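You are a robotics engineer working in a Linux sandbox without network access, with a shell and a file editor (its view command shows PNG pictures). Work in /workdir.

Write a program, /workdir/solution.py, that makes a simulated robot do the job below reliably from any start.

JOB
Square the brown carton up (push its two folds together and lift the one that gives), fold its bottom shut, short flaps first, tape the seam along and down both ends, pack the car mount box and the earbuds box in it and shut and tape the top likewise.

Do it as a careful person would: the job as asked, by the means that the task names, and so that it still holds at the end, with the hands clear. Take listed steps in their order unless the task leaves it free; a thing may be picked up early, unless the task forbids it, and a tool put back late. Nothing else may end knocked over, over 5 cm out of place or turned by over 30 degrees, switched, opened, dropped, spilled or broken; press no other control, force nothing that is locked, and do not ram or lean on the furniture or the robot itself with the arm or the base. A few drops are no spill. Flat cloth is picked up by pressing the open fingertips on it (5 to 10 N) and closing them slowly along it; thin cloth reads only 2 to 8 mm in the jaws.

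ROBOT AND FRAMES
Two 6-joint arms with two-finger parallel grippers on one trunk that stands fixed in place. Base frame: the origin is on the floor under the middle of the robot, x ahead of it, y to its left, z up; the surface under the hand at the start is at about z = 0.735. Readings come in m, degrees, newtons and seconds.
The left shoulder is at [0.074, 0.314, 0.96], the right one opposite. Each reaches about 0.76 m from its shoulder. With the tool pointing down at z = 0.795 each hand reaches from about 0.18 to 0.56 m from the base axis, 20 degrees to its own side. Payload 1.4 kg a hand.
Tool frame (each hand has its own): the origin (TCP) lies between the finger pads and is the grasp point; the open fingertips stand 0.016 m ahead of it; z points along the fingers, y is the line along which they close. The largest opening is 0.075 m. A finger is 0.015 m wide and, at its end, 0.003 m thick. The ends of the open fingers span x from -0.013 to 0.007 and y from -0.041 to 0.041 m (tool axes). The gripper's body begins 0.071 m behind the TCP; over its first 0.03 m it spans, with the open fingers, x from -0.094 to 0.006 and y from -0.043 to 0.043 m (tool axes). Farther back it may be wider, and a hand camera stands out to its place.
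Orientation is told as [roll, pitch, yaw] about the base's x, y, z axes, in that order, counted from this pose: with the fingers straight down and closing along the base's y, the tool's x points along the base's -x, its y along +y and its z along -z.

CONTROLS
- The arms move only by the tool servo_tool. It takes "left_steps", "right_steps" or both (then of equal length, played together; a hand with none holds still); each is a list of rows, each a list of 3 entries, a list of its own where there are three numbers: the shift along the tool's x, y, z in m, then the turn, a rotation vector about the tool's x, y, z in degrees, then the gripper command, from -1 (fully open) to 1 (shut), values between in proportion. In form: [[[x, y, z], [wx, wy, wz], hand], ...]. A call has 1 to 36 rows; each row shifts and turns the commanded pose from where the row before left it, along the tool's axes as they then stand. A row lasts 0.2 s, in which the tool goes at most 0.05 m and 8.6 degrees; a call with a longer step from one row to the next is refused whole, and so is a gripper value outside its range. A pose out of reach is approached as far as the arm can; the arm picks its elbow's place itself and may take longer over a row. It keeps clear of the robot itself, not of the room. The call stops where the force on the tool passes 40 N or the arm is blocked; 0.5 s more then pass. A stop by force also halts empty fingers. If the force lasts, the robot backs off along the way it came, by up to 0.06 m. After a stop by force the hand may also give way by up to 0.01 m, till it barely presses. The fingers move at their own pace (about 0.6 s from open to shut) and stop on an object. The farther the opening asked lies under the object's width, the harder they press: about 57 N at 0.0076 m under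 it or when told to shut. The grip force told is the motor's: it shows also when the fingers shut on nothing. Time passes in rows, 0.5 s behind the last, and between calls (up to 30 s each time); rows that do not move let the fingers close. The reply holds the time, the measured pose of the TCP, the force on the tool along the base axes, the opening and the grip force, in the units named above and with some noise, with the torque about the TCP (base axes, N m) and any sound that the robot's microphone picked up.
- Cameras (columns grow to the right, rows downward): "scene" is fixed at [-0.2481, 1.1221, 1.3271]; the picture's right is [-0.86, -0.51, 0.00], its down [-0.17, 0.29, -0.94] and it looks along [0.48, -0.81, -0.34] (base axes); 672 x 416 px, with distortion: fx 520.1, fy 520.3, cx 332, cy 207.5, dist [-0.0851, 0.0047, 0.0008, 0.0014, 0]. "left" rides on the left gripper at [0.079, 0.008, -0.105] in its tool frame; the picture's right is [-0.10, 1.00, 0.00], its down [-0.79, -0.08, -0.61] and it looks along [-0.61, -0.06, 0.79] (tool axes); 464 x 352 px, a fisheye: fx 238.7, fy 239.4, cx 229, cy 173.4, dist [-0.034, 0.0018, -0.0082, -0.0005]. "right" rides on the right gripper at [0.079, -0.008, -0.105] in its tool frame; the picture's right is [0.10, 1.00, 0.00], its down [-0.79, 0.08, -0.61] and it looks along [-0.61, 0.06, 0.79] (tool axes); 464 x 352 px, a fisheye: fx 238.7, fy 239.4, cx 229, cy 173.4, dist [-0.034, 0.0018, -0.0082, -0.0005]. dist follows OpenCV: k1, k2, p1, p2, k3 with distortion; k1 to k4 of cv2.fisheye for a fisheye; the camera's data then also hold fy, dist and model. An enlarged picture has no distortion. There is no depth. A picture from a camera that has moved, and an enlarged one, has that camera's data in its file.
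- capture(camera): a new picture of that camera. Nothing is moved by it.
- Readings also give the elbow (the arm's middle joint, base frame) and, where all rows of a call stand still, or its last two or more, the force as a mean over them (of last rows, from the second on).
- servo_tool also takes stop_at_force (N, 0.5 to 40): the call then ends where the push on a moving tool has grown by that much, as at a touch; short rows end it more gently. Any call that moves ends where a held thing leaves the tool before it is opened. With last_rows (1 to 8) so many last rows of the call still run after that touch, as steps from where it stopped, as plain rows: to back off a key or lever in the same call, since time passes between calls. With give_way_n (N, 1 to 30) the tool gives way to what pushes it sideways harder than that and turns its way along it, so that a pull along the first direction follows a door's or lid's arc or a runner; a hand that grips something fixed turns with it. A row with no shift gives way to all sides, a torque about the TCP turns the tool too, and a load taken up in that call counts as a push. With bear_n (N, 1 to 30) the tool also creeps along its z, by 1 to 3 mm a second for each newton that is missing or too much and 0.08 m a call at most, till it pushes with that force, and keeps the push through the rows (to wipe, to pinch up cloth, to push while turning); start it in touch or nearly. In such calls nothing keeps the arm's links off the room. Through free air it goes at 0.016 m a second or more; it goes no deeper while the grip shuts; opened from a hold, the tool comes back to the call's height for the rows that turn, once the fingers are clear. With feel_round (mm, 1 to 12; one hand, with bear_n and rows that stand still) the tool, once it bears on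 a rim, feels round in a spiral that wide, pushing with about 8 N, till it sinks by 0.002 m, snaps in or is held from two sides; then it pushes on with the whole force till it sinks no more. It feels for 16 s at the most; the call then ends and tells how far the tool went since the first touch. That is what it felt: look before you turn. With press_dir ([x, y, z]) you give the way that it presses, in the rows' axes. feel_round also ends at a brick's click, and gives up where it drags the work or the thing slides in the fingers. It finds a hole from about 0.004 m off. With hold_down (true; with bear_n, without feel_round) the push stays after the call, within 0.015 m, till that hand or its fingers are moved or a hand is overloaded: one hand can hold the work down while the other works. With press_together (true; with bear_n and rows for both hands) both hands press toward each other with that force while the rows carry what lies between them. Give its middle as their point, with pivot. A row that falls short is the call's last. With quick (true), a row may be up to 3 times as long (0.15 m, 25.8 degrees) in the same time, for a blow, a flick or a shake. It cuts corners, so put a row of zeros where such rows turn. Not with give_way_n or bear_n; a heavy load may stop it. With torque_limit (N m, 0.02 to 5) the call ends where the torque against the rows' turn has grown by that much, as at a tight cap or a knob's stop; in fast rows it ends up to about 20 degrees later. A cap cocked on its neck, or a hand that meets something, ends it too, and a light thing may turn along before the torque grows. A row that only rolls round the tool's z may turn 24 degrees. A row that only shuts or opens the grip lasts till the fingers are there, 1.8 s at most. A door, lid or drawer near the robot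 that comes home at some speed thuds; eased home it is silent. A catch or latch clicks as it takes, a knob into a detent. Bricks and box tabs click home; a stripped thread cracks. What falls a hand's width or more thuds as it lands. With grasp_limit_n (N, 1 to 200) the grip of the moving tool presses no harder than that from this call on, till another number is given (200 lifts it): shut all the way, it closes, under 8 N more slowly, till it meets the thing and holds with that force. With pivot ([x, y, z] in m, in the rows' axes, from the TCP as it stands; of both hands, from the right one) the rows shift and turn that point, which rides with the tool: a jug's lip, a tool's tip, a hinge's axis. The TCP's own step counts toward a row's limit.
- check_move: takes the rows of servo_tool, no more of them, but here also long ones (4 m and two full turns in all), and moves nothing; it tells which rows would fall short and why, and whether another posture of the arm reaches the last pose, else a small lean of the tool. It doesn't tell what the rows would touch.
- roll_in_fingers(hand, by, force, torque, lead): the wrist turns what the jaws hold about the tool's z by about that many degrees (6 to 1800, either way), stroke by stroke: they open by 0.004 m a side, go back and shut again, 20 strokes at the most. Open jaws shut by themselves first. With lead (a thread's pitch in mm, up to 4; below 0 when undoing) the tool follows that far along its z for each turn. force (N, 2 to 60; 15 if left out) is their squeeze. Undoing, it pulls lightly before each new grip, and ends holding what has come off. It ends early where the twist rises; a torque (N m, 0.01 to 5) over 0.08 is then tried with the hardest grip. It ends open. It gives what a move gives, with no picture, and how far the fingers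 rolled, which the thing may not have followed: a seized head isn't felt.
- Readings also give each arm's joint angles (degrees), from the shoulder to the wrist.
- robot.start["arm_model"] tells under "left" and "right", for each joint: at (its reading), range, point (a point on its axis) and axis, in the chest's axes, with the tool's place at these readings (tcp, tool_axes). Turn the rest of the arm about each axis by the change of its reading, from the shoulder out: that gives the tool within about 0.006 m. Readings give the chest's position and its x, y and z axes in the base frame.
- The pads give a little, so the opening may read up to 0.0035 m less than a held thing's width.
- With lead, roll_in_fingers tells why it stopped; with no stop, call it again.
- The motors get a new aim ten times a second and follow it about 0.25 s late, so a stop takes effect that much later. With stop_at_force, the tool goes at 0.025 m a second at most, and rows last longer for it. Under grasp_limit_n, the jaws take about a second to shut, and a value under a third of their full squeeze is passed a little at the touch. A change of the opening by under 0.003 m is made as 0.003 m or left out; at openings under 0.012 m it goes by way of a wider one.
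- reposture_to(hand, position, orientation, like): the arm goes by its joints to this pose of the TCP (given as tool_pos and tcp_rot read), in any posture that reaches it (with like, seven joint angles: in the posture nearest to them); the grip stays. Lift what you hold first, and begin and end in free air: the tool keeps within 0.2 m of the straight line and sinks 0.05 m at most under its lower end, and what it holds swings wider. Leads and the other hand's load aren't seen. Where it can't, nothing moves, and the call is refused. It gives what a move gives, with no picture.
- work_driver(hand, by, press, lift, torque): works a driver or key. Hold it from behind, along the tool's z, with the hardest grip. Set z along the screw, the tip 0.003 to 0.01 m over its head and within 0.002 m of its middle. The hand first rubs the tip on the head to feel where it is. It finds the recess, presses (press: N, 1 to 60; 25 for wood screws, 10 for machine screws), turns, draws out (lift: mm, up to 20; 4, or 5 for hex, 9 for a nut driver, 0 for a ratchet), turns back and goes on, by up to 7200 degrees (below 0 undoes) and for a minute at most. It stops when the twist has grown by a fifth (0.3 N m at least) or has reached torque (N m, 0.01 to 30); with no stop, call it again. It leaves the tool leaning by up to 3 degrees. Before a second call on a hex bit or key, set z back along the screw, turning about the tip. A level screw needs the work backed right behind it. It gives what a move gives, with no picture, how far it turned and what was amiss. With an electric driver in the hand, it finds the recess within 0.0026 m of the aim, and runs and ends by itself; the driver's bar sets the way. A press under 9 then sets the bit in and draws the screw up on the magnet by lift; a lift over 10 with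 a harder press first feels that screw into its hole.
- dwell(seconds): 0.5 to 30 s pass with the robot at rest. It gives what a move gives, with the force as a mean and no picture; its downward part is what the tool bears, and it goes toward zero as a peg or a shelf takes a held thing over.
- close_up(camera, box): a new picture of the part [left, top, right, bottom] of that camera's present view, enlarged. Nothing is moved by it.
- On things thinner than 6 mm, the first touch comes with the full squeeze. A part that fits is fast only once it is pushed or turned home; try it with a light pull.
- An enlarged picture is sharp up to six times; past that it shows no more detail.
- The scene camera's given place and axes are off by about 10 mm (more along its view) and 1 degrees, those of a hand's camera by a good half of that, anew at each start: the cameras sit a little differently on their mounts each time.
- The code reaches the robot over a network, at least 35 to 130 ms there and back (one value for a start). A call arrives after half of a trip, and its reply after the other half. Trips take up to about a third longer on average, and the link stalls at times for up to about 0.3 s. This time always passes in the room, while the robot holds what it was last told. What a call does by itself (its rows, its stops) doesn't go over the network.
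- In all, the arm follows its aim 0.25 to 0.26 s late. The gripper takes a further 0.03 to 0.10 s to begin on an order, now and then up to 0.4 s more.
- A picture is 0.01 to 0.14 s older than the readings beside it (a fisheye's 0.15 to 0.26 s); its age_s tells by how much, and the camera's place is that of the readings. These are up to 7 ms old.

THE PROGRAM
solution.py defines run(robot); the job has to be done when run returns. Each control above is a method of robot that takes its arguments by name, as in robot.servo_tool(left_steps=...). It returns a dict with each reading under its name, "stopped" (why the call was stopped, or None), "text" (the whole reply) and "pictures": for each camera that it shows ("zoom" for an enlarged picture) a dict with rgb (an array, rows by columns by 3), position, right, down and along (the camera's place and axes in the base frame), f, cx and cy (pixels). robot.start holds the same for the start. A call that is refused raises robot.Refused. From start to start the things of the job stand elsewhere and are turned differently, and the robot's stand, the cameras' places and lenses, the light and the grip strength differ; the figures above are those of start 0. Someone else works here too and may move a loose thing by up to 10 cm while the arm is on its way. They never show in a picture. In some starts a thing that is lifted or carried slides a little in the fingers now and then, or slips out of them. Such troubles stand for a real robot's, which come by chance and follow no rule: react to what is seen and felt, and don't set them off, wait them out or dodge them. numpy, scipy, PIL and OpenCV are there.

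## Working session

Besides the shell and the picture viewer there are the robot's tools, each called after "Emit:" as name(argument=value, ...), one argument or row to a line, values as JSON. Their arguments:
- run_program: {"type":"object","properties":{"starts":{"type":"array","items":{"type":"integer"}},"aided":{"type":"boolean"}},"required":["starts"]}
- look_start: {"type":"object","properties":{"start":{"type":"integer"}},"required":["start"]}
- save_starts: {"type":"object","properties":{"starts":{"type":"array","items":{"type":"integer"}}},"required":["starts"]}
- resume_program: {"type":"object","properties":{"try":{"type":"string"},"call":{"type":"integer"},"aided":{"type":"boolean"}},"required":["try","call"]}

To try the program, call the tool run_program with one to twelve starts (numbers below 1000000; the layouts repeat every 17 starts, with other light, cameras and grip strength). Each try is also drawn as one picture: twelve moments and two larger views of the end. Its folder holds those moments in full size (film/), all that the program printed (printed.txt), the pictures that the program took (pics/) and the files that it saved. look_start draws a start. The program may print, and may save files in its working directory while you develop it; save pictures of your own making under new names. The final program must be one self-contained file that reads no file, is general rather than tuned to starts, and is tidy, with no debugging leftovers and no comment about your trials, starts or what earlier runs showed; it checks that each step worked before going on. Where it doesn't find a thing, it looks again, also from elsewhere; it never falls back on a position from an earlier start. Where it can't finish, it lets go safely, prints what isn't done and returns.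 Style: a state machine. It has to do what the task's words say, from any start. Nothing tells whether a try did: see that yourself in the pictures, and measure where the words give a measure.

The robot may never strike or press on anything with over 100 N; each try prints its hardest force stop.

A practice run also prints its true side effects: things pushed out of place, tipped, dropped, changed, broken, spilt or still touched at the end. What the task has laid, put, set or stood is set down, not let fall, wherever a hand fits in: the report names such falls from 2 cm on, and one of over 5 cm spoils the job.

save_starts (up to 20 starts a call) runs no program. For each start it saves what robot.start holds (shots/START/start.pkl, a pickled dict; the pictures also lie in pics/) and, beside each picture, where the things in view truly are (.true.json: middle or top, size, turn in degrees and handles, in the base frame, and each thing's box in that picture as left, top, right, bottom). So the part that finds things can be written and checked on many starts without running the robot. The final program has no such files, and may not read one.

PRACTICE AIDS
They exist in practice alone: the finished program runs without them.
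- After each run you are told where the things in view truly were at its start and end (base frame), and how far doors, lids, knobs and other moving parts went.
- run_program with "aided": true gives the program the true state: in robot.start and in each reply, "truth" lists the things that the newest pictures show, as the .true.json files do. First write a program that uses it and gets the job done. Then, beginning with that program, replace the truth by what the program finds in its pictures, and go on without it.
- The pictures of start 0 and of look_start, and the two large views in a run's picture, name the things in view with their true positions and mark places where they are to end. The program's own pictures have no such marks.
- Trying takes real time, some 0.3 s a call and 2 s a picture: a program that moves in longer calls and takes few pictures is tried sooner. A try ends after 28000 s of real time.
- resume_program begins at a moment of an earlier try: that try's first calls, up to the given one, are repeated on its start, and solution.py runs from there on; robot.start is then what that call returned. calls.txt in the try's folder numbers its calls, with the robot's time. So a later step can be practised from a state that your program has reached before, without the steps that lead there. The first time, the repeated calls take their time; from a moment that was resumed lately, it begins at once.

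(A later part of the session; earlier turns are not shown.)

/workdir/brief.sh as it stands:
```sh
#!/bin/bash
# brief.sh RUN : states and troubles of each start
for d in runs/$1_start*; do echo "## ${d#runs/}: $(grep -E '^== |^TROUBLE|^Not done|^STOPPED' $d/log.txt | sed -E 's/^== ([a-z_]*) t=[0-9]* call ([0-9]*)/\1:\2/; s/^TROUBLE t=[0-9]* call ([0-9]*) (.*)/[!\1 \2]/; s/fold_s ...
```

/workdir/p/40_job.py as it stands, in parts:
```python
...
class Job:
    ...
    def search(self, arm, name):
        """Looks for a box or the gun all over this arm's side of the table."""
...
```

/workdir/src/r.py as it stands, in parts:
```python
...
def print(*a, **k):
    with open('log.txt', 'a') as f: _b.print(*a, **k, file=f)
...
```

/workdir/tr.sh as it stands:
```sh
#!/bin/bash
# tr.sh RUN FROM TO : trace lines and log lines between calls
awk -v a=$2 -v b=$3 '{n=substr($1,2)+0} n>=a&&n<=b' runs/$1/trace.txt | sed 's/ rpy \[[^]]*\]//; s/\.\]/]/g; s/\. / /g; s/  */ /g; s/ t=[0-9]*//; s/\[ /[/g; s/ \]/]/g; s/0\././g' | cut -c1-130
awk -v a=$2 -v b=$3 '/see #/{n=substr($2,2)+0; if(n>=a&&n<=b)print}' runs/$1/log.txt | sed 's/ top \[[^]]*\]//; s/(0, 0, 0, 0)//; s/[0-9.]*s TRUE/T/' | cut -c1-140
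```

```bash
cd /workdir && ./brief.sh 090; ./tr.sh 090_start8 108 125; echo; ./tr.sh 090_start14 143 163
```

```text
## 090_start1:   pf:50 square:61 ease:75 tip_up:86 fs:98 fl:107 turn_gun:128 tape:145 [!187 a pose was out of reach] tape:195 [!207 the right hand is held up] tape:215 [!227 the right hand is held up] tape:235 [!247 the right hand is held up] return_gun:252 [!260 the right hand is held up] GAVE UP end:265 
## 090_start10:   pf:50 square:82 ease:96 tip_up:107 fs:119 fl:128 turn_gun:146 tape:163 spin:212 tape:247 turn_over:298 tip_up:306 pack:318 [!330 the car mount box has slid in the fingers]  pack:346 [!358 the car mount box has slid in the fingers]  pack:398 [!410 the car mount box has slid in the fingers]  pack:426 [!438 the car mount box has slid in the fingers] return_gun:451 GAVE UP end:468 
## 090_start11:   pf:50 square:73 ease:87 tip_up:98 fs:110 [!119 the short flaps do not go down] fs:127 fl:136 turn_gun:155 tape:172 spin:227 tape:263 turn_over:312 tip_up:320 pack:332 [!344 the car mount box has slid in the fingers]  pack:360 [!372 the car mount box has slid in the fingers]  pack:388 [!400 the car mount box has slid in the fingers]  pack:432 [!444 the car mount box has slid in the fingers] return_gun:457 GAVE UP end:474 
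## 090_start12:   pf:50 square:79 ease:94 tip_up:105 fs:117 fl:126 turn_gun:145 tape:162 spin:211 tape:253 STOPPED 449.8 stopped in row 4 (right hand): the held thing left the t [!267 stopped in row 4 (right hand): the held thing left the tool; the tape:275 [!302 the roller has left its way] tape:317 [!342 the roller has left its way] tape:357 [!359 the left hand is held up] return_gun:364 STOPPED 611.0 stopped in row 2 (right hand): the force on the tool pas [!379 stopped in row 2 (right hand): the force on the tool passed its  GAVE UP end:384 
## 090_start14:   STOPPED 41.4 stopped in row 4 (left hand): the held thing left the too [!27 stopped in row 4 (left hand): the held thing left the tool; the c  pf:76 square:99 ease:113 tip_up:124 fs:136 fl:145 [!163 the long flaps do not go down] fl:171 [!188 the long flaps do not go down] fs:196 fl:205 [!219 the long flaps do not go down] fs:227 fl:239 [!250 the long flaps do not go down] GAVE UP end:255 
## 090_start15:   pf:50 square:61 ease:78 tip_up:89 fs:101 fl:110 turn_gun:129 tape:146 spin:198 tape:233 turn_over:285 tip_up:293 pack:305 [!317 the car mount box has slid in the fingers]  pack:333 [!348 the car mount box has slid in the fingers]  pack:364 [!379 the car mount box has slid in the fingers]  pack:395 [!410 the car mount box has slid in the fingers] return_gun:423 GAVE UP end:440 
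## 090_start16:   pf:50 square:69 ease:83 tip_up:94 fs:106 fl:115 turn_gun:134 tape:151 spin:200 tape:221 turn_over:282 tip_up:290 pack:302 [!314 the car mount box has slid in the fingers]  pack:330 [!345 the car mount box has slid in the fingers]  pack:380 [!392 the car mount box has slid in the fingers]  pack:408 [!435 a pose was out of reach] return_gun:438 GAVE UP end:455 
## 090_start2:   pf:50 square:53 ease:68 tip_up:79 fs:91 fl:100 turn_gun:119 tape:136 spin:185 tape:206 turn_over:255 tip_up:263 pack:275 [!287 the car mount box has slid in the fingers]  pack:303 [!315 the car mount box has slid in the fingers]  pack:331 [!343 the car mount box has slid in the fingers]  pack:359 [!374 the car mount box has slid in the fingers] return_gun:387 GAVE UP end:404 
## 090_start3:   [!45 the left hand does not reach [0.46 0.22 0.76]]  STOPPED 92.0 stopped in row 7 (left hand): the force on the tool passe [!72 stopped in row 7 (left hand): the force on the tool passed its li  pf:87 square:120 ease:134 tip_up:145 fs:157 [!166 the short flaps do not go down] fs:179 [!195 the carton is not seen as it should stand] GAVE UP end:234 
## 090_start6:   [!45 the left hand does not reach [0.46 0.22 0.76]]  pf:74 square:93 ease:109 tip_up:120 fs:132 fl:141 turn_gun:160 tape:177 spin:226 tape:261 turn_over:310 tip_up:318 pack:330 [!342 the car mount box has slid in the fingers]  pack:358 [!370 the car mount box has slid in the fingers]  pack:386 [!398 the car mount box has slid in the fingers]  pack:414 [!426 the car mount box has slid in the fingers] return_gun:439 GAVE UP end:456 
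## 090_start8:   pf:50 square:63 ease:78 tip_up:89 fs:101 fl:110 [!125 the long flaps do not go down] fs:133 [!148 the short flaps do not go down] fs:162 fl:174 [!191 the long flaps do not go down] fl:199 [!210 the long flaps do not go down] fl:224 [!235 the long flaps do not go down] GAVE UP end:240 
## 090_start9:   pf:34 [!104 the flat carton does not slide into place] pf:112 square:125 ease:140 tip_up:151 fs:163 fl:172 turn_gun:193 tape:210 spin:259 tape:280 turn_over:337 tip_up:345 pack:357 [!369 the car mount box has slid in the fingers]  pack:385 [!400 the car mount box has slid in the fingers]  pack:416 [!431 the car mount box has slid in the fingers]  pack:447 [!459 the car mount box has slid in the fingers] return_gun:472 GAVE UP end:489 
#108 look:940 l n=6 p [.297 .157 1.132] err [-1 -0 -1] rot [0 -0 0] F [-5 4 -6] o .075 L0/0
#108 look:940 r n=6 p [.3 -.226 1.133] err [2 -1 0] rot [0 -0 -0] F [-4 -2 -4] o .075 L2/0
#111 fold_long_flaps:1404 l n=7 p [.296 -.072 1.01] err [0 -1 0] rot [0 0 0] F [3 -4 2] o .000 L3/1
#111 fold_long_flaps:1404 r n=7 p [.529 -.052 1.017] err [1 -0 -0] rot [-0 0 -0] F [-0 1 1] o .000 L3/0
#112 fold_long_flaps:1405 l n=4 p [.315 -.07 .911] err [-1 -1 1] rot [-0 -0 0] F [-2 -0 1] o .000 L6/0
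#112 fold_long_flaps:1405 r n=4 p [.522 -.053 .978] err [-1 -2 1] rot [-0 0 -0] F [4 1 2] o .000 L7/1
#113 fold:1398 r n=3 p [.501 -.053 .982] err [3 0 5] rot [1 -1 0] F [7 1 2] o .000 L11/2
#113 fold:1398 l n=3 p [.338 -.069 .913] err [2 -0 3] rot [-0 -0 0] F [-3 3 -0] o .000 L7/0
#114 fold:1399 r n=2 p [.469 -.053 .973] err [-10 1 -4] rot [-0 2 0] F [9 0 4] o .000 L41/9
#114 fold:1399 l n=2 p [.342 -.068 .913] err [5 1 3] rot [-0 -1 1] F [-7 1 -2] o .000 L34/7
#115 fold:1399 r n=2 p [.461 -.059 .97] err [1 -4 -2] rot [-1 -1 -0] F [12 2 5] o .000 L52/12
#115 fold:1399 l n=2 p [.34 -.069 .912] err [3 0 2] rot [-0 -1 0] F [-7 2 1] o .000 L23/4
#116 fold:1399 r n=3 p [.46 -.059 .963] err [16 -7 4] rot [-1 -4 -1] F [5 -2 7] o .000 L61/14
#116 fold:1399 l n=3 p [.338 -.069 .912] err [2 -0 2] rot [-0 -0 0] F [-4 3 1] o .000 L13/2
#117 fold:1399 r n=2 p [.451 -.057 .958] err [18 -7 -1] rot [-1 -4 -1] F [9 1 4] o .000 L57/13
#117 fold:1399 l n=2 p [.338 -.069 .912] err [1 -0 2] rot [-0 -0 0] F [-4 2 1] o .000 L13/2
#118 fold:1400 r n=4 p [.458 -.06 .927] err [24 -4 4] rot [-1 -6 -1] F [-3 0 9] o .000 L60/12
#118 fold:1400 l n=4 p [.335 -.069 .909] err [-2 -0 -1] rot [0 0 -0] F [0 0 1] o .000 L6/1
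#119 fold_long_flaps:1413 l n=8 p [.295 -.071 1.007] err [-0 0 -3] rot [0 -0 0] F [1 2 -4] o .000 L11/1
#119 fold_long_flaps:1413 r n=8 p [.467 -.055 1.035] err [0 -1 -0] rot [-0 -0 -0] F [-8 -2 -4] o .000 L3/0
#120 look:940 l n=7 p [.305 .158 1.131] err [0 2 -1] rot [-0 0 -0] F [-5 3 -4] o .075 L1/1
#120 look:940 r n=7 p [.305 -.227 1.134] err [0 -1 1] rot [-0 -0 0] F [3 1 2] o .074 L5/0
#123 look:940 l n=3 p [.372 .215 1.101] err [1 1 2] rot [0 -0 0] F [1 -1 1] o .075 L3/1
#123 look:940 r n=3 p [.371 -.284 1.1] err [-0 0 0] rot [0 0 -0] F [1 1 2] o .074 L6/1
  see #110 q=0.88 (0.416 -0.035 yaw -87 sh 93 UP (0, 97, 0, 97)) T [ 0.418 -0.031  0.867] yaw -87 wall 88 {'kb': -1, 'kt': 2, 'fb': -1, 'ft'
  see #122 q=0.54 (0.414 -0.037 yaw -90 sh 93 UP (10, 97, 10, 97)) T [ 0.418 -0.032  0.867] yaw -89 wall 88 {'kb': 37, 'fb': -1, 'ft': 2, 'l
  see #125 q=0.60 (0.416 -0.040 yaw -91 sh 94 UP (53, 97, 10, 97)) T [ 0.418 -0.032  0.867] yaw -89 wall 88 {'kb': 37, 'fb': -1, 'ft': 2, 'l

#143 look:940 l n=6 p [.298 .153 1.132] err [0 1 -1] rot [-0 -0 0] F [-4 5 -5] o .075 L1/0
#143 look:940 r n=6 p [.298 -.231 1.133] err [0 -0 0] rot [0 -0 -1] F [-5 -3 -4] o .075 L1/1
#146 fold_long_flaps:1404 l n=7 p [.293 -.072 1.01] err [-0 2 -0] rot [-0 0 0] F [2 -4 1] o .000 L4/1
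#146 fold_long_flaps:1404 r n=7 p [.53 -.059 1.018] err [4 -3 1] rot [0 0 -1] F [-3 -1 -1] o .000 L3/1
#147 fold_long_flaps:1405 l n=4 p [.313 -.073 .909] err [-1 0 -1] rot [-0 -0 -0] F [-1 1 2] o .000 L5/0
#147 fold_long_flaps:1405 r n=4 p [.526 -.059 .98] err [5 -3 3] rot [1 -1 -0] F [5 1 1] o .000 L8/0
#148 fold:1398 r n=3 p [.499 -.056 .984] err [3 1 7] rot [1 -0 -0] F [5 2 2] o .000 L12/1
#148 fold:1398 l n=3 p [.337 -.074 .914] err [3 -2 4] rot [-1 -1 0] F [-1 1 1] o .000 L5/0
#149 fold:1399 r n=2 p [.469 -.058 .976] err [-8 0 -2] rot [0 3 -0] F [5 -0 2] o .000 L44/9
#149 fold:1399 l n=2 p [.34 -.073 .914] err [5 -1 4] rot [-1 -1 1] F [-6 1 0] o .000 L33/6
#150 fold:1399 r n=2 p [.46 -.06 .972] err [2 -1 -1] rot [-0 0 -0] F [10 0 4] o .000 L54/12
#150 fold:1399 l n=2 p [.339 -.074 .914] err [4 -1 4] rot [-1 -1 0] F [-5 1 1] o .000 L22/4
#151 fold:1399 r n=3 p [.457 -.06 .968] err [15 -1 9] rot [0 -3 -1] F [8 0 7] o .000 L60/13
#151 fold:1399 l n=3 p [.337 -.074 .913] err [3 -2 3] rot [-1 -1 0] F [-3 1 0] o .000 L12/2
#152 fold:1399 r n=2 p [.447 -.061 .961] err [16 -2 1] rot [0 -3 -1] F [9 0 4] o .000 L56/12
#152 fold:1399 l n=2 p [.337 -.074 .913] err [3 -2 3] rot [-1 -1 0] F [-3 2 1] o .000 L12/2
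#153 fold:1400 r n=4 p [.456 -.064 .924] err [25 -4 1] rot [-2 -5 -1] F [-1 0 8] o .000 L57/12
#153 fold:1400 l n=4 p [.333 -.074 .909] err [-2 -1 -1] rot [-0 0 -0] F [0 -0 1] o .000 L7/1
#154 fold_long_flaps:1413 l n=8 p [.294 -.073 1.01] err [0 1 -0] rot [0 -0 -0] F [1 3 -4] o .000 L9/1
#154 fold_long_flaps:1413 r n=8 p [.469 -.06 1.037] err [4 -1 2] rot [0 0 -1] F [-0 0 0] o .000 L4/1
#155 look:940 l n=7 p [.302 .153 1.134] err [-1 1 1] rot [-0 -0 -0] F [-5 2 -5] o .075 L2/1
#155 look:940 r n=7 p [.305 -.23 1.133] err [2 1 -0] rot [0 -1 -1] F [1 -0 0] o .075 L9/1
#158 look:940 l n=3 p [.368 .211 1.101] err [-2 1 2] rot [-0 -0 0] F [-0 -1 0] o .075 L2/0
#158 look:940 r n=3 p [.37 -.289 1.099] err [-0 -1 -1] rot [0 -0 -1] F [-3 0 -1] o .075 L7/1
#161 look:940 l n=6 p [.155 .18 1.169] err [-1 2 -1] rot [-0 -1 0] F [2 -1 1] o .075 L4/1
#161 look:940 r n=6 p [.248 -.18 1.132] err [3 0 -1] rot [1 -1 -1] F [3 1 2] o .075 L6/0
  see #145 q=0.82 (0.414 -0.039 yaw -88 sh 92 UP (0, 97, 0, 97)) T [ 0.405 -0.036  0.867] yaw -87 wall 87 {'kb': -1, 'kt': 1, 'fb': -2, 'lb'
  see #157 q=0.51 (0.414 -0.039 yaw -87 sh 94 UP (53, 97, 10, 97)) T [ 0.404 -0.037  0.867] yaw -87 wall 87 {'kb': 42, 'fb': -1, 'ft': 2, 'l
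  see #160 q=0.52 (0.413 -0.040 yaw -88 sh 90 UP (53, 97, 10, 97)) T [ 0.404 -0.037  0.867] yaw -87 wall 87 {'kb': 42, 'fb': -1, 'ft': 2, 'l
  see #163 q=0.71 (0.415 -0.039 yaw -86 sh 94 UP (53, 97, 10, 97)) T [ 0.404 -0.037  0.867] yaw -87 wall 87 {'kb': 42, 'fb': -1, 'ft': 2, 'l
```

```bash
cd /workdir && for d in runs/090_start*; do echo "${d#runs/}"; grep -E " fold:1400 " $d/trace.txt | sed 's/ rpy \[[^]]*\]//; s/\.\]/]/g; s/\. / /g; s/  */ /g; s/ t=[0-9]*//; s/\[ /[/g; s/ \]/]/g; s/0\././g; s/ fold:1400//; s/ n=[0-9]*//; s/ o \.000//' | head -4 | paste - - | cut -c1-200; done; echo; for d in runs/082_start*; do echo "${d#runs/}"; grep -E " fold:[0-9]* " $d/trace.txt | grep -B1 "n=4" | grep " r n=4" | sed 's/ rpy \[[^]]*\]//; s/\.\]/]/g; s/\. / /g; s/  */ /g; s/ t=[0-9]*//; s/\[ /[/g; s/ \]/]/g; s/0\././g' | head -2 | cut -c1-200; done
```

```text
090_start1
#115 r p [.462 -.059 .921] err [13 -5 -2] rot [-2 -3 -0] F [1 0 10] L50/9	#115 l p [.352 -.078 .911] err [-2 -2 1] rot [-0 0 -0] F [-1 1 -0] L7/1
#123 l p [.401 -.012 .915] err [-9 3 -8] rot [1 3 -0] F [2 -0 12] L57/10	#123 r p [.469 -.058 .918] err [7 1 -2] rot [0 -1 0] F [-5 -1 7] L40/7
090_start10
#135 r p [.455 -.063 .92] err [12 -4 -3] rot [-2 -3 -1] F [-2 0 10] L56/11	#135 l p [.344 -.071 .909] err [-3 1 -1] rot [0 0 -0] F [0 -2 1] L6/1
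#141 l p [.401 -.013 .921] err [-7 3 -2] rot [0 1 -0] F [-4 1 13] L59/10	#141 r p [.462 -.062 .92] err [7 1 -0] rot [0 -2 0] F [-3 -1 7] L40/8
090_start11
#144 r p [.461 -.06 .92] err [10 -4 -3] rot [-2 -3 -0] F [-4 -1 9] L51/10	#144 l p [.352 -.074 .91] err [-3 -0 0] rot [-0 0 -0] F [-1 0 0] L7/1
#150 l p [.401 -.013 .918] err [-13 3 -5] rot [1 3 -0] F [1 0 14] L57/9	#150 r p [.469 -.06 .92] err [8 0 -0] rot [-0 -2 0] F [-3 0 7] L40/7
090_start12
#134 r p [.457 -.073 .921] err [9 -5 -2] rot [-2 -2 -0] F [-5 -1 10] L54/10	#134 l p [.35 -.085 .909] err [-2 -2 -1] rot [-0 0 -0] F [-2 2 0] L7/1
#140 l p [.408 -.028 .922] err [-3 -1 -1] rot [-0 0 -1] F [-1 0 11] L67/12	#140 r p [.467 -.072 .921] err [10 1 -0] rot [1 -2 1] F [4 1 11] L42/8
090_start14
#153 r p [.456 -.064 .924] err [25 -4 1] rot [-2 -5 -1] F [-1 0 8] L57/12	#153 l p [.333 -.074 .909] err [-2 -1 -1] rot [-0 0 -0] F [0 -0 1] L7/1
#178 r p [.411 -.08 .883] err [-16 -19 -40] rot [-6 6 -2] F [-2 0 1] L10/1	#178 l p [.331 -.073 .912] err [0 -0 2] rot [0 -0 0] F [-0 1 1] L9/1
090_start15
#118 r p [.461 -.067 .922] err [10 -5 -1] rot [-2 -3 -0] F [-3 -0 9] L48/9	#118 l p [.354 -.079 .91] err [-1 -0 -0] rot [0 0 -0] F [0 1 0] L7/1
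#124 l p [.407 -.018 .919] err [-8 2 -4] rot [1 2 -0] F [2 0 14] L59/10	#124 r p [.466 -.066 .921] err [6 1 -0] rot [0 -1 0] F [-3 1 7] L37/7
090_start16
#123 r p [.456 -.061 .921] err [11 -5 -2] rot [-2 -3 -1] F [-3 -1 10] L53/10	#123 l p [.346 -.07 .909] err [-3 -1 -1] rot [-0 0 -0] F [2 -1 1] L7/1
#129 l p [.402 -.012 .92] err [-9 2 -3] rot [1 2 -0] F [-2 2 12] L57/10	#129 r p [.462 -.061 .92] err [6 1 -1] rot [0 -1 0] F [-4 -0 6] L38/7
090_start2
#107 r p [.442 -.014 .919] err [7 -7 -4] rot [-2 -2 -1] F [-5 -2 11] L63/12	#107 l p [.337 -.015 .909] err [-1 1 -1] rot [-0 1 -0] F [1 -0 2] L8/1
#114 l p [.392 .04 .919] err [-9 4 -4] rot [1 3 0] F [1 1 14] L49/8	#114 r p [.448 -.016 .919] err [6 -2 -0] rot [-0 -1 -0] F [-1 0 8] L44/8
090_start3
090_start6
#149 r p [.465 -.055 .922] err [11 -3 -1] rot [-2 -3 -1] F [-6 -2 9] L52/10	#149 l p [.354 -.067 .91] err [-4 -1 -0] rot [-0 0 -0] F [-0 2 2] L7/1
#155 l p [.408 -.008 .919] err [-9 2 -4] rot [1 2 -0] F [0 1 15] L57/10	#155 r p [.47 -.052 .923] err [6 3 0] rot [0 -1 0] F [2 1 9] L41/7
090_start8
#118 r p [.458 -.06 .927] err [24 -4 4] rot [-1 -6 -1] F [-3 0 9] L60/12	#118 l p [.335 -.069 .909] err [-2 -0 -1] rot [0 0 -0] F [0 0 1] L6/1
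#181 r p [.413 -.083 .881] err [-24 -20 -42] rot [-7 7 -1] F [-3 0 1] L9/1	#181 l p [.34 -.071 .911] err [0 -2 1] rot [-0 -0 0] F [2 0 0] L11/2
090_start9
#181 r p [.458 -.014 .921] err [11 -5 -2] rot [-1 -3 -1] F [-2 0 7] L55/11	#181 l p [.348 -.022 .912] err [-2 -1 2] rot [-0 0 -0] F [-1 1 0] L10/1
#188 l p [.403 .035 .92] err [-9 1 -3] rot [1 2 -0] F [0 1 13] L52/9	#188 r p [.465 -.015 .92] err [7 -1 -0] rot [0 -1 -0] F [-3 -0 8] L44/8

082_start0
#90 fold:1331 r n=4 p [.472 -.021 .922] err [9 -3 -1] rot [-2 -2 -1] F [-5 -2 10] o .000 L57/10
#97 fold:1331 r n=4 p [.479 -.021 .922] err [8 1 -1] rot [0 -1 -0] F [-3 -0 10] o .000 L46/8
082_start1
082_start10
082_start12
082_start13
082_start14
#125 fold:1331 r n=4 p [.47 -.063 .921] err [18 -4 -2] rot [-2 -4 -1] F [0 1 8] o .000 L54/11
#131 fold:1331 r n=4 p [.479 -.063 .92] err [9 0 -1] rot [-0 -2 -0] F [-5 -0 8] o .000 L42/8
082_start16
#209 fold:1331 r n=4 p [.468 -.057 .922] err [22 -3 -1] rot [-2 -5 -1] F [0 1 8] o .000 L58/12
#215 fold:1331 r n=4 p [.476 -.058 .919] err [8 -0 -3] rot [-0 -1 -0] F [-4 -0 8] o .000 L40/7
082_start2
082_start4
#187 fold:1331 r n=4 p [.486 -.052 .922] err [21 -4 -1] rot [-2 -5 -1] F [-3 -0 7] o .000 L59/12
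#193 fold:1331 r n=4 p [.494 -.054 .919] err [8 -1 -3] rot [-1 -2 -0] F [-8 -2 6] o .000 L43/7
082_start5
#118 fold:1331 r n=4 p [.47 -.07 .921] err [16 -4 -2] rot [-2 -4 -1] F [-1 0 7] o .000 L54/11
#124 fold:1331 r n=4 p [.478 -.07 .92] err [7 0 -0] rot [-0 -2 0] F [-4 -1 8] o .000 L43/8
082_start7
#97 fold:1331 r n=4 p [.458 -.018 .92] err [9 -5 -3] rot [-2 -2 -1] F [-1 -0 12] o .000 L66/12
#103 fold:1331 r n=4 p [.466 -.018 .92] err [8 -0 0] rot [0 -1 -0] F [2 1 10] o .000 L46/8
082_start8
```

```bash
cd /workdir && for d in runs/090_start*; do echo -n "${d#runs/090_}: "; awk '/^== tip_up/{n++} n==1&&/see #/{print; exit}' $d/log.txt | sed -E 's/\(0, 0, 0, 0\)//; s/([[ (-])0\./\1./g; s/  */ /g; s/[0-9.]*s TRUE/T/' | cut -c1-170;  done; ./tr.sh 090_start3 145 166
```

```text
start1:  see #98 q=0.70 (.412 -.036 yaw -86 sh 95 UP ) T [ .426 -.031 .867] yaw -86 top [-. -. -1.] wall 84 {'kb': 1, 'ft': 2, 'lt': 1}
start10:  see #119 q=0.86 (.420 -.040 yaw -86 sh 93 UP ) T [ .426 -.04 .867] yaw -86 top [ . . -1.] wall 85 {'kb': 2, 'ft': 2, 'lt': 1}
start11:  see #110 q=0.83 (.419 -.033 yaw -86 sh 98 UP ) T [ .428 -.031 .867] yaw -86 top [ . . -1.] wall 81 {'kb': 1, 'fb': 1, 'ft': 2, 'lt': 1}
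start12:  see #117 q=0.88 (.426 -.048 yaw -85 sh 93 UP ) T [ .434 -.048 .867] yaw -86 top [ . . -1.] wall 87 {'kb': 2, 'ft': 2}
start14:  see #136 q=0.80 (.409 -.040 yaw -86 sh 93 UP ) T [ .403 -.036 .867] yaw -86 top [ . . -1.] wall 85 {'ft': 1, 'lt': 1}
start15:  see #101 q=0.88 (.429 -.043 yaw -85 sh 93 UP ) T [ .425 -.052 .867] yaw -86 top [ . . -1.] wall 87 {'kb': 2, 'ft': 2, 'lt': 1}
start16:  see #106 q=0.85 (.422 -.035 yaw -86 sh 93 UP ) T [ .418 -.032 .867] yaw -85 top [ . . -1.] wall 85 {'kb': 2, 'ft': 2, 'lt': 1}
start2:  see #91 q=0.79 (.411 .017 yaw -90 sh 96 UP ) T [.419 .011 .867] yaw -89 top [-. . -1.] wall 82 {'ft': 1, 'lt': 1}
start3:  see #157 q=0.89 (.415 -.040 yaw -86 sh 97 UP ) T [ .418 -.04 .867] yaw -86 top [ . . -1.] wall 82 {'kb': 1, 'ft': 2, 'lt': 1}
start6:  see #132 q=0.84 (.424 -.031 yaw -85 sh 100 UP ) T [ .425 -.027 .867] yaw -86 top [ . -. -1.] wall 82 {'kb': 1, 'ft': 2, 'lt': 1}
start8:  see #101 q=0.81 (.409 -.035 yaw -88 sh 95 UP ) T [ .413 -.028 .867] yaw -86 top [-. -. -1.] wall 83 {'kb': 1, 'fb': 1, 'ft': 1, 'lt': 1}
start9:  see #163 q=0.86 (.422 .015 yaw -86 sh 98 UP ) T [.425 .011 .867] yaw -86 top [ . . -1.] wall 83 {'kb': 2, 'fb': 1, 'ft': 2, 'lt': 1}
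#146 tip_up:1324 l n=11 p [.333 .301 .976] err [-1 1 2] rot [0 0 0] F [3 -1 0] o .075 L2/1
#146 tip_up:1324 r n=11 p [.278 -.08 .979] err [1 0 0] rot [1 0 -1] F [2 2 0] o .075 L3/1
#147 tip_up:1325 r n=3 p [.278 -.079 .91] err [1 2 1] rot [1 0 -1] F [-1 1 3] o .075 L5/1
#148 tip_up:1326 r n=5 p [.324 -.045 .909] err [-1 3 -0] rot [1 0 -0] F [-1 0 -4] o .075 L7/1
#149 tip_up:1327 r n=5 p [.326 -.042 .921] err [2 6 11] rot [1 -2 0] F [-0 -1 -0] o .003 L5/1
#150 tip_up:1328 r n=25 p [.442 -.061 1.002] err [16 -2 14] rot [-0 -6 -0] F [-3 -2 2] o .003 L20/6
#151 tip_up:1331 r n=3 p [.436 -.058 .997] err [10 1 8] rot [1 -3 -0] F [-3 -0 0] o .021 L12/3
#152 tip_up:1333 r n=9 p [.498 -.059 .952] err [1 1 -3] rot [1 0 -0] F [-8 -0 -2] o .021 L1/0
#153 tip_up:1334 r n=3 p [.498 -.059 .953] err [1 1 -3] rot [1 0 -0] F [-0 0 -0] o .075 L1/0
#154 tip_up:1335 r n=3 p [.485 -.113 1.024] err [-1 -1 -2] rot [1 -0 -0] F [-5 -1 -4] o .075 L14/1
#155 look:940 l n=9 p [.326 .157 1.138] err [1 0 5] rot [-0 -0 0] F [-7 3 -6] o .075 L6/1
#155 look:940 r n=9 p [.323 -.227 1.131] err [-1 -1 -2] rot [1 -0 -1] F [3 1 0] o .075 L6/1
#158 fold_short_flaps:1358 l n=6 p [.406 .107 1.034] err [1 0 5] rot [-0 -0 0] F [0 -1 -1] o .025 L1/1
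#158 fold_short_flaps:1358 r n=6 p [.424 -.186 1.027] err [-1 0 -2] rot [0 0 -0] F [2 0 2] o .000 L5/1
#159 fold_short_flaps:1359 l n=3 p [.408 .105 .975] err [3 -1 6] rot [-1 -1 -0] F [2 -2 3] o .000 L2/0
#159 fold_short_flaps:1359 r n=3 p [.425 -.187 .968] err [0 -0 -1] rot [0 -0 -0] F [3 -0 1] o .000 L4/1
#160 fold_short_flaps:1360 l n=11 p [.415 .029 .921] err [4 12 1] rot [2 0 2] F [-3 5 3] o .000 L32/5
#160 fold_short_flaps:1360 r n=11 p [.418 -.116 .924] err [-1 -19 4] rot [-2 1 -2] F [-1 -5 10] o .000 L32/4
#161 fold_short_flaps:1363 l n=6 p [.432 .046 .904] err [22 12 30] rot [-1 -4 4] F [-2 1 13] o .000 L72/13
#161 fold_short_flaps:1363 r n=6 p [.43 -.12 .91] err [10 -6 37] rot [1 -3 -2] F [-4 1 23] o .000 L69/12
#163 fold_short_flaps:1366 l n=8 p [.407 .093 1.033] err [1 2 4] rot [-0 -0 0] F [0 -2 -1] o .000 L5/1
#163 fold_short_flaps:1366 r n=8 p [.425 -.174 1.028] err [1 -2 -1] rot [0 0 -1] F [-2 1 -3] o .000 L10/1
#164 look:940 l n=6 p [.308 .15 1.136] err [4 -1 4] rot [-0 -0 0] F [-1 1 -2] o .075 L5/0
#164 look:940 r n=6 p [.303 -.23 1.129] err [-1 1 -4] rot [1 -0 -1] F [-2 -2 -3] o .075 L2/1
  see #145 q=0.86 (0.420 -0.045 yaw -88 sh 92 ly ) T [ 0.423 -0.044  0.82 ] yaw -88 wall 92 {'lt': 1}
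  see #157 q=0.89 (0.415 -0.040 yaw -86 sh 97 UP ) T [ 0.418 -0.04   0.867] yaw -86 wall 82 {'kb': 1, 'ft': 2, 'lt': 1}
  see #166 q=0.64 (0.462 -0.149 yaw -48 sh 106 UP ) T [ 0.467 -0.148  0.867] yaw -48 wall 71 {'kb': -1, 'fb': -16, 'ft': -9, 'lb': 16, 'lt':
```

```bash
cd /workdir && cat src/split.py; ./tr.sh 090_start11 108 120; ./tr.sh 090_start8 133 148
```

```text
import sys as _sys2
SPLIT = '%s'
_move0 = Body.move
def _split_move(self, routes, *a, **k):
    f = _sys2._getframe(1)
    while f.f_code.co_name in ('move', 'fly', '_dev_move', 'insist'): f = f.f_back
    if f.f_code.co_name not in SPLIT.split('|') or k.get('by_joints'): return _move0(self, routes, *a, **k)
    routes = {arm: [r] if isinstance(r, Goal) else r for arm, r in routes.items()}
    for i in range(max(map(len, routes.values()))):
        _move0(self, {arm: r[min(i, len(r) - 1)] for arm, r in routes.items()}, *a, **k)
        cap(self); print('   step #%%d' %% CALLS[0], f.f_lineno, i, truth_line(self), ' '.join('%%s %%s F%%s' %% (arm.name[0], arm.pose()[0], arm.force.round()) for arm in routes))
Body.move = _split_move
#108 look:940 l n=9 p [.323 .157 1.134] err [-1 1 2] rot [0 0 -0] F [2 1 0] o .075 L4/0
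#108 look:940 r n=9 p [.323 -.226 1.131] err [-1 -0 -1] rot [-0 0 0] F [-2 -1 -3] o .075 L6/0
#111 fold_short_flaps:1358 l n=6 p [.409 .114 1.03] err [-0 1 1] rot [0 0 0] F [3 -2 3] o .000 L2/1
#111 fold_short_flaps:1358 r n=6 p [.428 -.179 1.029] err [-1 1 0] rot [-0 -0 0] F [5 -0 2] o .000 L4/1
#112 fold_short_flaps:1359 l n=3 p [.408 .115 .967] err [-1 2 -2] rot [0 0 0] F [4 -2 1] o .000 L3/1
#112 fold_short_flaps:1359 r n=3 p [.428 -.18 .97] err [-0 0 1] rot [-0 -0 0] F [3 0 2] o .000 L3/0
#113 fold_short_flaps:1360 l n=11 p [.425 .023 .94] err [10 -0 20] rot [-1 -3 1] F [-3 3 12] o .000 L56/10
#113 fold_short_flaps:1360 r n=11 p [.431 -.098 .938] err [8 -8 18] rot [-1 -3 -1] F [-1 -3 12] o .000 L46/7
#114 fold_short_flaps:1363 l n=6 p [.417 .051 .865] err [3 11 -8] rot [2 0 1] F [3 -5 4] o .000 L42/9
#114 fold_short_flaps:1363 r n=6 p [.431 -.11 .896] err [8 -2 23] rot [1 -2 -2] F [-1 2 17] o .000 L61/11
#116 fold_short_flaps:1366 l n=9 p [.407 .1 1.028] err [-3 1 -1] rot [0 0 0] F [2 -2 -1] o .000 L8/1
#116 fold_short_flaps:1366 r n=9 p [.428 -.166 1.03] err [0 -1 1] rot [0 -0 -0] F [-2 0 -2] o .000 L8/0
#117 look:940 l n=6 p [.307 .157 1.133] err [-1 -1 0] rot [0 0 -0] F [0 -0 -0] o .075 L1/0
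#117 look:940 r n=6 p [.309 -.226 1.133] err [0 -1 1] rot [0 -0 0] F [-4 -2 -4] o .075 L1/1
#120 clear_hands:1650 l n=1 p [.367 .051 1.054] err [-1 -1 0] rot [-0 0 -0] F [0 1 1] o .075 L1/0
  see #110 q=0.83 (0.419 -0.033 yaw -86 sh 98 UP ) T [ 0.428 -0.031  0.867] yaw -86 wall 81 {'kb': 1, 'fb': 1, 'ft': 2, 'lt': 1}
  see #119 q=0.66 (0.432 -0.038 yaw -84 sh 93 UP (0, 60, 0, 60)) T [ 0.437 -0.036  0.867] yaw -84 wall 88 {'kb': -1, 'kt': 6, 'ft': 1, 'lb':
#134 fold_short_flaps:1358 l n=5 p [.406 .11 1.029] err [-2 -0 0] rot [0 -0 0] F [4 -2 3] o .000 L3/0
#134 fold_short_flaps:1358 r n=5 p [.406 -.184 1.03] err [-0 1 1] rot [-0 -0 -0] F [4 1 2] o .000 L2/1
#135 fold_short_flaps:1359 l n=2 p [.406 .109 .971] err [-2 -1 2] rot [-0 -1 -0] F [2 -2 2] o .000 L2/0
#135 fold_short_flaps:1359 r n=2 p [.405 -.185 .968] err [-1 -1 -1] rot [-0 -0 -0] F [3 0 2] o .000 L4/0
#136 fold_short_flaps:1360 l n=11 p [.391 .031 .901] err [-16 11 -19] rot [3 4 0] F [-3 3 0] o .000 L8/1
#136 fold_short_flaps:1360 r n=11 p [.393 -.103 .903] err [-13 -8 -17] rot [-3 4 -0] F [-4 -4 -1] o .000 L7/1
#137 fold_short_flaps:1363 l n=6 p [.405 .036 .893] err [-2 -1 19] rot [-2 1 1] F [2 -4 17] o .000 L60/12
#137 fold_short_flaps:1363 r n=6 p [.402 -.131 .863] err [-4 -20 -10] rot [-4 2 -2] F [0 3 3] o .000 L26/5
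#139 fold_short_flaps:1366 l n=9 p [.406 .097 1.032] err [-2 2 3] rot [-0 -0 -0] F [-0 -0 -0] o .000 L5/0
#139 fold_short_flaps:1366 r n=9 p [.406 -.169 1.029] err [0 0 -0] rot [-0 -0 -0] F [-1 0 -3] o .000 L9/1
#140 look:940 l n=5 p [.294 .153 1.133] err [-3 -1 0] rot [0 -0 0] F [-3 1 -4] o .075 L2/0
#140 look:940 r n=5 p [.296 -.23 1.133] err [-1 -1 0] rot [0 -0 0] F [-4 -3 -4] o .075 L1/0
#143 look:940 l n=3 p [.361 .211 1.101] err [-2 -1 1] rot [-0 -0 -0] F [5 -3 3] o .075 L3/0
#143 look:940 r n=3 p [.363 -.285 1.098] err [0 1 -2] rot [0 -0 -0] F [-3 0 -1] o .075 L5/1
#146 look:940 l n=6 p [.147 .182 1.171] err [-2 2 0] rot [-1 -1 -0] F [2 -1 2] o .075 L4/1
#146 look:940 r n=6 p [.239 -.181 1.132] err [1 -2 -1] rot [0 -0 -0] F [6 2 4] o .075 L3/0
  see #133 q=0.57 (0.407 -0.037 yaw -90 sh 92 UP (10, 97, 10, 97)) T [ 0.418 -0.032  0.867] yaw -89 wall 88 {'kb': 37, 'fb': -1, 'ft': 2, 'l
  see #142 q=0.40 (0.418 -0.036 yaw -89 sh 92 UP (0, 60, 0, 60)) T [ 0.418 -0.033  0.867] yaw -89 wall 88 {'kb': 37, 'fb': 1, 'ft': 1, 'lb':
  see #145 q=0.52 (0.417 -0.037 yaw -90 sh 94 UP (0, 60, 0, 60)) T [ 0.418 -0.033  0.867] yaw -89 wall 88 {'kb': 37, 'fb': 1, 'ft': 1, 'lb':
  see #148 q=0.58 (0.419 -0.040 yaw -90 sh 93 UP (0, 60, 0, 60)) T [ 0.418 -0.033  0.867] yaw -89 wall 88 {'kb': 37, 'fb': 1, 'ft': 1, 'lb':
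```

```bash
cd /workdir && grep "see #" runs/090_start9/log.txt | head -10 | sed -E 's/\(0, 0, 0, 0\)//; s/([[ (-])0\./\1./g; s/  */ /g; s/[0-9.]*s TRUE/T/; s/ top.*//' | cut -c1-170; ./tr.sh 090_start9 37 66 | grep -v "look:\|see #"
```

```text
 see #37 q=0.98 (.377 -.084 yaw -75 sh 2 ly ) T [ .382 -.089 .748] yaw -76
 see #47 q=0.97 (.394 -.090 yaw -80 sh 2 ly ) T [ .397 -.093 .748] yaw -80
 see #57 q=0.98 (.398 -.091 yaw -80 sh 2 ly ) T [ .402 -.094 .748] yaw -80
 see #67 q=0.97 (.402 -.091 yaw -80 sh 2 ly ) T [ .406 -.095 .748] yaw -81
 see #77 q=0.98 (.406 -.093 yaw -81 sh 2 ly ) T [ .41 -.096 .748] yaw -81
 see #87 q=0.98 (.411 -.094 yaw -82 sh 2 ly ) T [ .414 -.097 .748] yaw -82
 see #97 q=0.96 (.412 -.094 yaw -83 sh 2 ly ) T [ .416 -.097 .748] yaw -83
 see #112 q=0.97 (.416 -.094 yaw -83 sh 2 ly ) T [ .419 -.098 .748] yaw -83
 see #115 q=0.97 (.416 -.093 yaw -83 sh 2 ly ) T [ .419 -.098 .748] yaw -83
 see #125 q=0.97 (.418 -.094 yaw -84 sh 2 ly ) T [ .421 -.098 .747] yaw -85
#38 slide:1210 l n=7 p [.358 .061 .811] err [-1 1 -2] rot [0 -0 0] F [-2 1 2] o .000 L5/1
#38 slide:1210 r n=7 p [.392 -.228 .811] err [-4 -0 -2] rot [-0 0 0] F [-2 -0 1] o .000 L5/0
#39 slide:1211 l n=5 p [.355 .063 .752] err [-3 4 -1] rot [1 1 0] F [1 -2 7] o .000 L25/4
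#39 slide:1211 r n=5 p [.393 -.23 .751] err [-3 -2 -2] rot [-0 0 -0] F [-1 -0 11] o .000 L17/2
#40 slide:1212 l n=13 p [.388 .063 .747] err [-66 14 -6] rot [3 14 -2] F [-15 5 19] o .000 L64/13
#40 slide:1212 r n=13 p [.392 -.234 .752] err [-25 5 -1] rot [1 5 0] F [-6 2 10] o .000 L34/6
#41 slide:1213 l n=1 p [.388 .063 .747] err [-66 14 -6] rot [3 14 -2] F [-13 3 17] o .000 L64/13
#41 slide:1213 r n=1 p [.392 -.234 .752] err [-24 5 -1] rot [1 5 0] F [-7 1 10] o .000 L34/6
#42 slide:1213 l n=5 p [.39 .063 .746] err [-99 25 -7] rot [5 21 -1] F [-19 5 20] o .000 L90/19
#42 slide:1213 r n=5 p [.393 -.235 .752] err [-43 8 -1] rot [2 9 0] F [-9 2 10] o .000 L46/9
#43 slide:1213 l n=2 p [.39 .062 .746] err [-98 35 -7] rot [7 21 -1] F [-12 4 19] o .000 L91/20
#43 slide:1213 r n=2 p [.394 -.235 .752] err [-57 10 -1] rot [2 12 0] F [-10 3 10] o .000 L59/12
#44 slide:1214 l n=9 p [.451 .043 .817] err [-2 -5 4] rot [-1 0 -0] F [-2 0 -1] o .000 L9/0
#44 slide:1214 r n=9 p [.415 -.233 .814] err [-1 5 1] rot [1 0 0] F [0 -1 -1] o .000 L9/1
#48 slide:1210 l n=7 p [.381 .056 .813] err [0 2 0] rot [0 0 0] F [0 -0 2] o .000 L7/0
#48 slide:1210 r n=7 p [.406 -.237 .811] err [-1 -2 -2] rot [0 0 -0] F [3 0 0] o .000 L4/1
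#49 slide:1211 l n=5 p [.376 .06 .75] err [-4 6 -3] rot [1 1 0] F [-2 2 7] o .000 L26/4
#49 slide:1211 r n=5 p [.404 -.237 .752] err [-4 -2 -1] rot [-0 1 -0] F [-0 0 9] o .000 L20/3
#50 slide:1212 l n=7 p [.385 .06 .748] err [-63 10 -5] rot [3 13 -2] F [-14 3 17] o .000 L62/13
#50 slide:1212 r n=7 p [.405 -.238 .753] err [-16 2 -0] rot [1 3 0] F [-7 -0 8] o .000 L26/5
#51 slide:1213 l n=1 p [.385 .06 .748] err [-63 10 -5] rot [3 13 -2] F [-13 3 17] o .000 L62/13
#51 slide:1213 r n=1 p [.406 -.238 .752] err [-16 2 -1] rot [1 3 0] F [-6 0 9] o .000 L26/5
#52 slide:1213 l n=5 p [.387 .06 .747] err [-96 18 -6] rot [4 20 -2] F [-16 4 17] o .000 L88/18
#52 slide:1213 r n=5 p [.406 -.238 .752] err [-28 3 -1] rot [1 6 -0] F [-8 2 10] o .000 L32/5
#53 slide:1213 l n=2 p [.387 .059 .746] err [-96 26 -7] rot [5 21 -2] F [-14 5 19] o .000 L87/19
#53 slide:1213 r n=2 p [.407 -.238 .752] err [-40 4 -1] rot [1 8 -0] F [-9 1 10] o .000 L42/8
#54 slide:1214 l n=8 p [.446 .044 .817] err [-2 -6 4] rot [-1 0 -0] F [-0 1 -2] o .000 L9/0
#54 slide:1214 r n=8 p [.423 -.234 .815] err [1 5 2] rot [1 -0 0] F [1 -0 -3] o .000 L8/0
#58 slide:1210 l n=7 p [.387 .056 .813] err [2 3 0] rot [0 0 0] F [-1 0 1] o .000 L8/0
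#58 slide:1210 r n=7 p [.41 -.234 .812] err [-1 1 -1] rot [-0 0 -0] F [2 0 1] o .000 L6/0
#59 slide:1211 l n=5 p [.383 .059 .752] err [-3 5 -1] rot [1 1 1] F [1 -2 6] o .000 L29/4
#59 slide:1211 r n=5 p [.407 -.236 .751] err [-5 -1 -2] rot [-0 1 -1] F [2 2 10] o .000 L20/3
#60 slide:1212 l n=7 p [.393 .06 .748] err [-55 10 -5] rot [2 11 -1] F [-13 4 16] o .000 L55/11
#60 slide:1212 r n=7 p [.407 -.237 .752] err [-15 2 -1] rot [1 3 0] F [-7 0 11] o .000 L24/4
#61 slide:1213 l n=1 p [.393 .06 .748] err [-55 10 -5] rot [2 11 -1] F [-12 4 16] o .000 L55/11
#61 slide:1213 r n=1 p [.408 -.237 .752] err [-14 2 -1] rot [1 3 -0] F [-6 0 10] o .000 L24/4
#62 slide:1213 l n=5 p [.395 .06 .747] err [-88 18 -6] rot [4 18 -2] F [-14 3 17] o .000 L80/16
#62 slide:1213 r n=5 p [.408 -.238 .752] err [-25 3 -1] rot [1 5 -0] F [-7 2 9] o .000 L29/5
#63 slide:1213 l n=2 p [.395 .059 .747] err [-88 26 -6] rot [5 19 -1] F [-13 6 18] o .000 L80/17
#63 slide:1213 r n=2 p [.409 -.238 .752] err [-36 4 -1] rot [1 7 -0] F [-8 2 11] o .000 L39/7
#64 slide:1214 l n=8 p [.445 .044 .816] err [-3 -6 3] rot [-1 0 -0] F [1 -1 -1] o .000 L10/0
#64 slide:1214 r n=8 p [.422 -.236 .816] err [-0 3 3] rot [1 -0 -0] F [-2 -1 -2] o .000 L8/0
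```

```bash
cd /workdir && cat > src/slides.py <<'E'
import re,sys,glob,numpy as np
for d in sorted(glob.glob('runs/%s_start*'%sys.argv[1])):
    L=[l for l in open(d+'/trace.txt') if ' slide:' in l]
    if not L: continue
    lines=sorted({int(re.search(r'slide:(\d+)',l)[1]) for l in L})
    def v(l,k): return np.array(re.search(k+r' \[([^]]*)\]',l)[1].split(),float)
    cur={}
    for l in L:
        n=lines.index(int(re.search(r'slide:(\d+)',l)[1])); a=l.split()[3]
        if n==1: cur[a]=[v(l,' p'),None,None]
        if n==2: cur[a][1]=l
        if n==3: cur[a][2]=l
        if n==4 and a=='r':
            print(d[9:],' | '.join('%s x%.2f want %s err %s F%s end %s'%(a,p[0],np.int32((v(m,' p')-v(m,'err')/1000-p)*1000)[:2],np.int32(v(m,'err'))[:2],np.int32(v(m,'F')),np.int32(((v(e,' p')-v(m,' p'))*1000+v(m,'err')))[:2]) for a,(p,m,e) in cur.items()).replace('  ',' ').replace('  ',' ').replace('[ ','['))
E
python3 src/slides.py 090 | grep -v "^start9" 
```

```text
start1 l x0.48 want [-27 -5] err [-11 4] F[5 -2 0] end [-12 4] | r x0.50 want [-80 0] err [2 -1] F[5 -1 3] end [2 -1]
start10 l x0.34 want [97 33] err [-11 -1] F[-9 5 10] end [-8 0] | r x0.42 want [-79 36] err [4 2] F[3 0 1] end [0 2]
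start10 l x0.34 want [113 40] err [2 5] F[-8 4 8] end [2 5] | r x0.45 want [-103 43] err [3 4] F[5 -1 2] end [1 4]
start10 l x0.39 want [53 3] err [-13 1] F[-7 2 8] end [-12 1] | r x0.40 want [25 7] err [-15 -1] F[-6 -2 8] end [-12 0]
start11 l x0.39 want [50 -69] err [-14 16] F[-4 5 9] end [-13 14] | r x0.40 want [33 -65] err [-1 3] F[-6 2 7] end [-1 1]
start11 l x0.42 want [19 -27] err [-17 21] F[-5 7 10] end [-1 5] | r x0.42 want [12 -19] err [-10 11] F[-4 4 7] end [0 -5]
start12 l x0.34 want [103 82] err [-3 -2] F[-9 3 9] end [-3 -2] | r x0.43 want [-83 83] err [-2 -1] F[3 -2 3] end [-2 -1]
start12 l x0.35 want [94 71] err [8 -2] F[-4 0 4] end [8 -2] | r x0.43 want [-70 72] err [-6 -4] F[2 -3 4] end [-6 -4]
start12 l x0.40 want [33 14] err [-8 -2] F[-7 2 8] end [-6 -2] | r x0.39 want [43 17] err [-23 -5] F[-4 -3 9] end [-22 -3]
start14 l x0.37 want [70 50] err [-4 -4] F[-5 0 6] end [1 0] | r x0.39 want [43 52] err [-17 -12] F[-8 -5 12] end [-8 -3]
start14 l x0.41 want [30 20] err [-5 -1] F[-4 0 5] end [-2 0] | r x0.41 want [22 24] err [-13 -8] F[-6 -4 8] end [-9 -4]
start15 l x0.42 want [26 114] err [-4 7] F[1 -4 4] end [-4 7] | r x0.45 want [-25 114] err [-4 -2] F[2 -3 3] end [-4 -2]
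start16 l x0.38 want [108 -30] err [-2 5] F[-6 5 7] end [-2 5] | r x0.49 want [-109 -24] err [-1 1] F[4 0 0] end [-1 1]
start16 l x0.41 want [46 -2] err [8 0] F[-2 1 3] end [8 0] | r x0.46 want [-49 0] err [-1 -1] F[4 0 2] end [-1 -1]
start3 l x0.32 want [113 90] err [-3 0] F[-5 0 5] end [-1 0] | r x0.32 want [117 87] err [-30 -13] F[-11 -5 11] end [-29 -10]
start3 l x0.39 want [48 27] err [-1 1] F[-5 2 6] end [-1 1] | r x0.39 want [37 29] err [-19 -5] F[-7 -4 11] end [-18 -3]
start3 l x0.41 want [23 13] err [-7 -3] F[-9 0 7] end [-1 0] | r x0.41 want [20 13] err [-16 -5] F[-9 -4 11] end [-13 -2]
start6 l x0.49 want [-54 -6] err [-4 1] F[4 -3 1] end [-5 1] | r x0.48 want [-47 -6] err [4 1] F[4 0 3] end [4 1]
start6 l x0.46 want [-28 -5] err [-2 3] F[2 1 3] end [-2 3] | r x0.46 want [-24 -2] err [2 0] F[2 0 3] end [2 0]
start8 l x0.47 want [-26 -73] err [1 9] F[1 6 6] end [0 7] | r x0.48 want [-54 -72] err [1 2] F[4 3 2] end [0 0]
```

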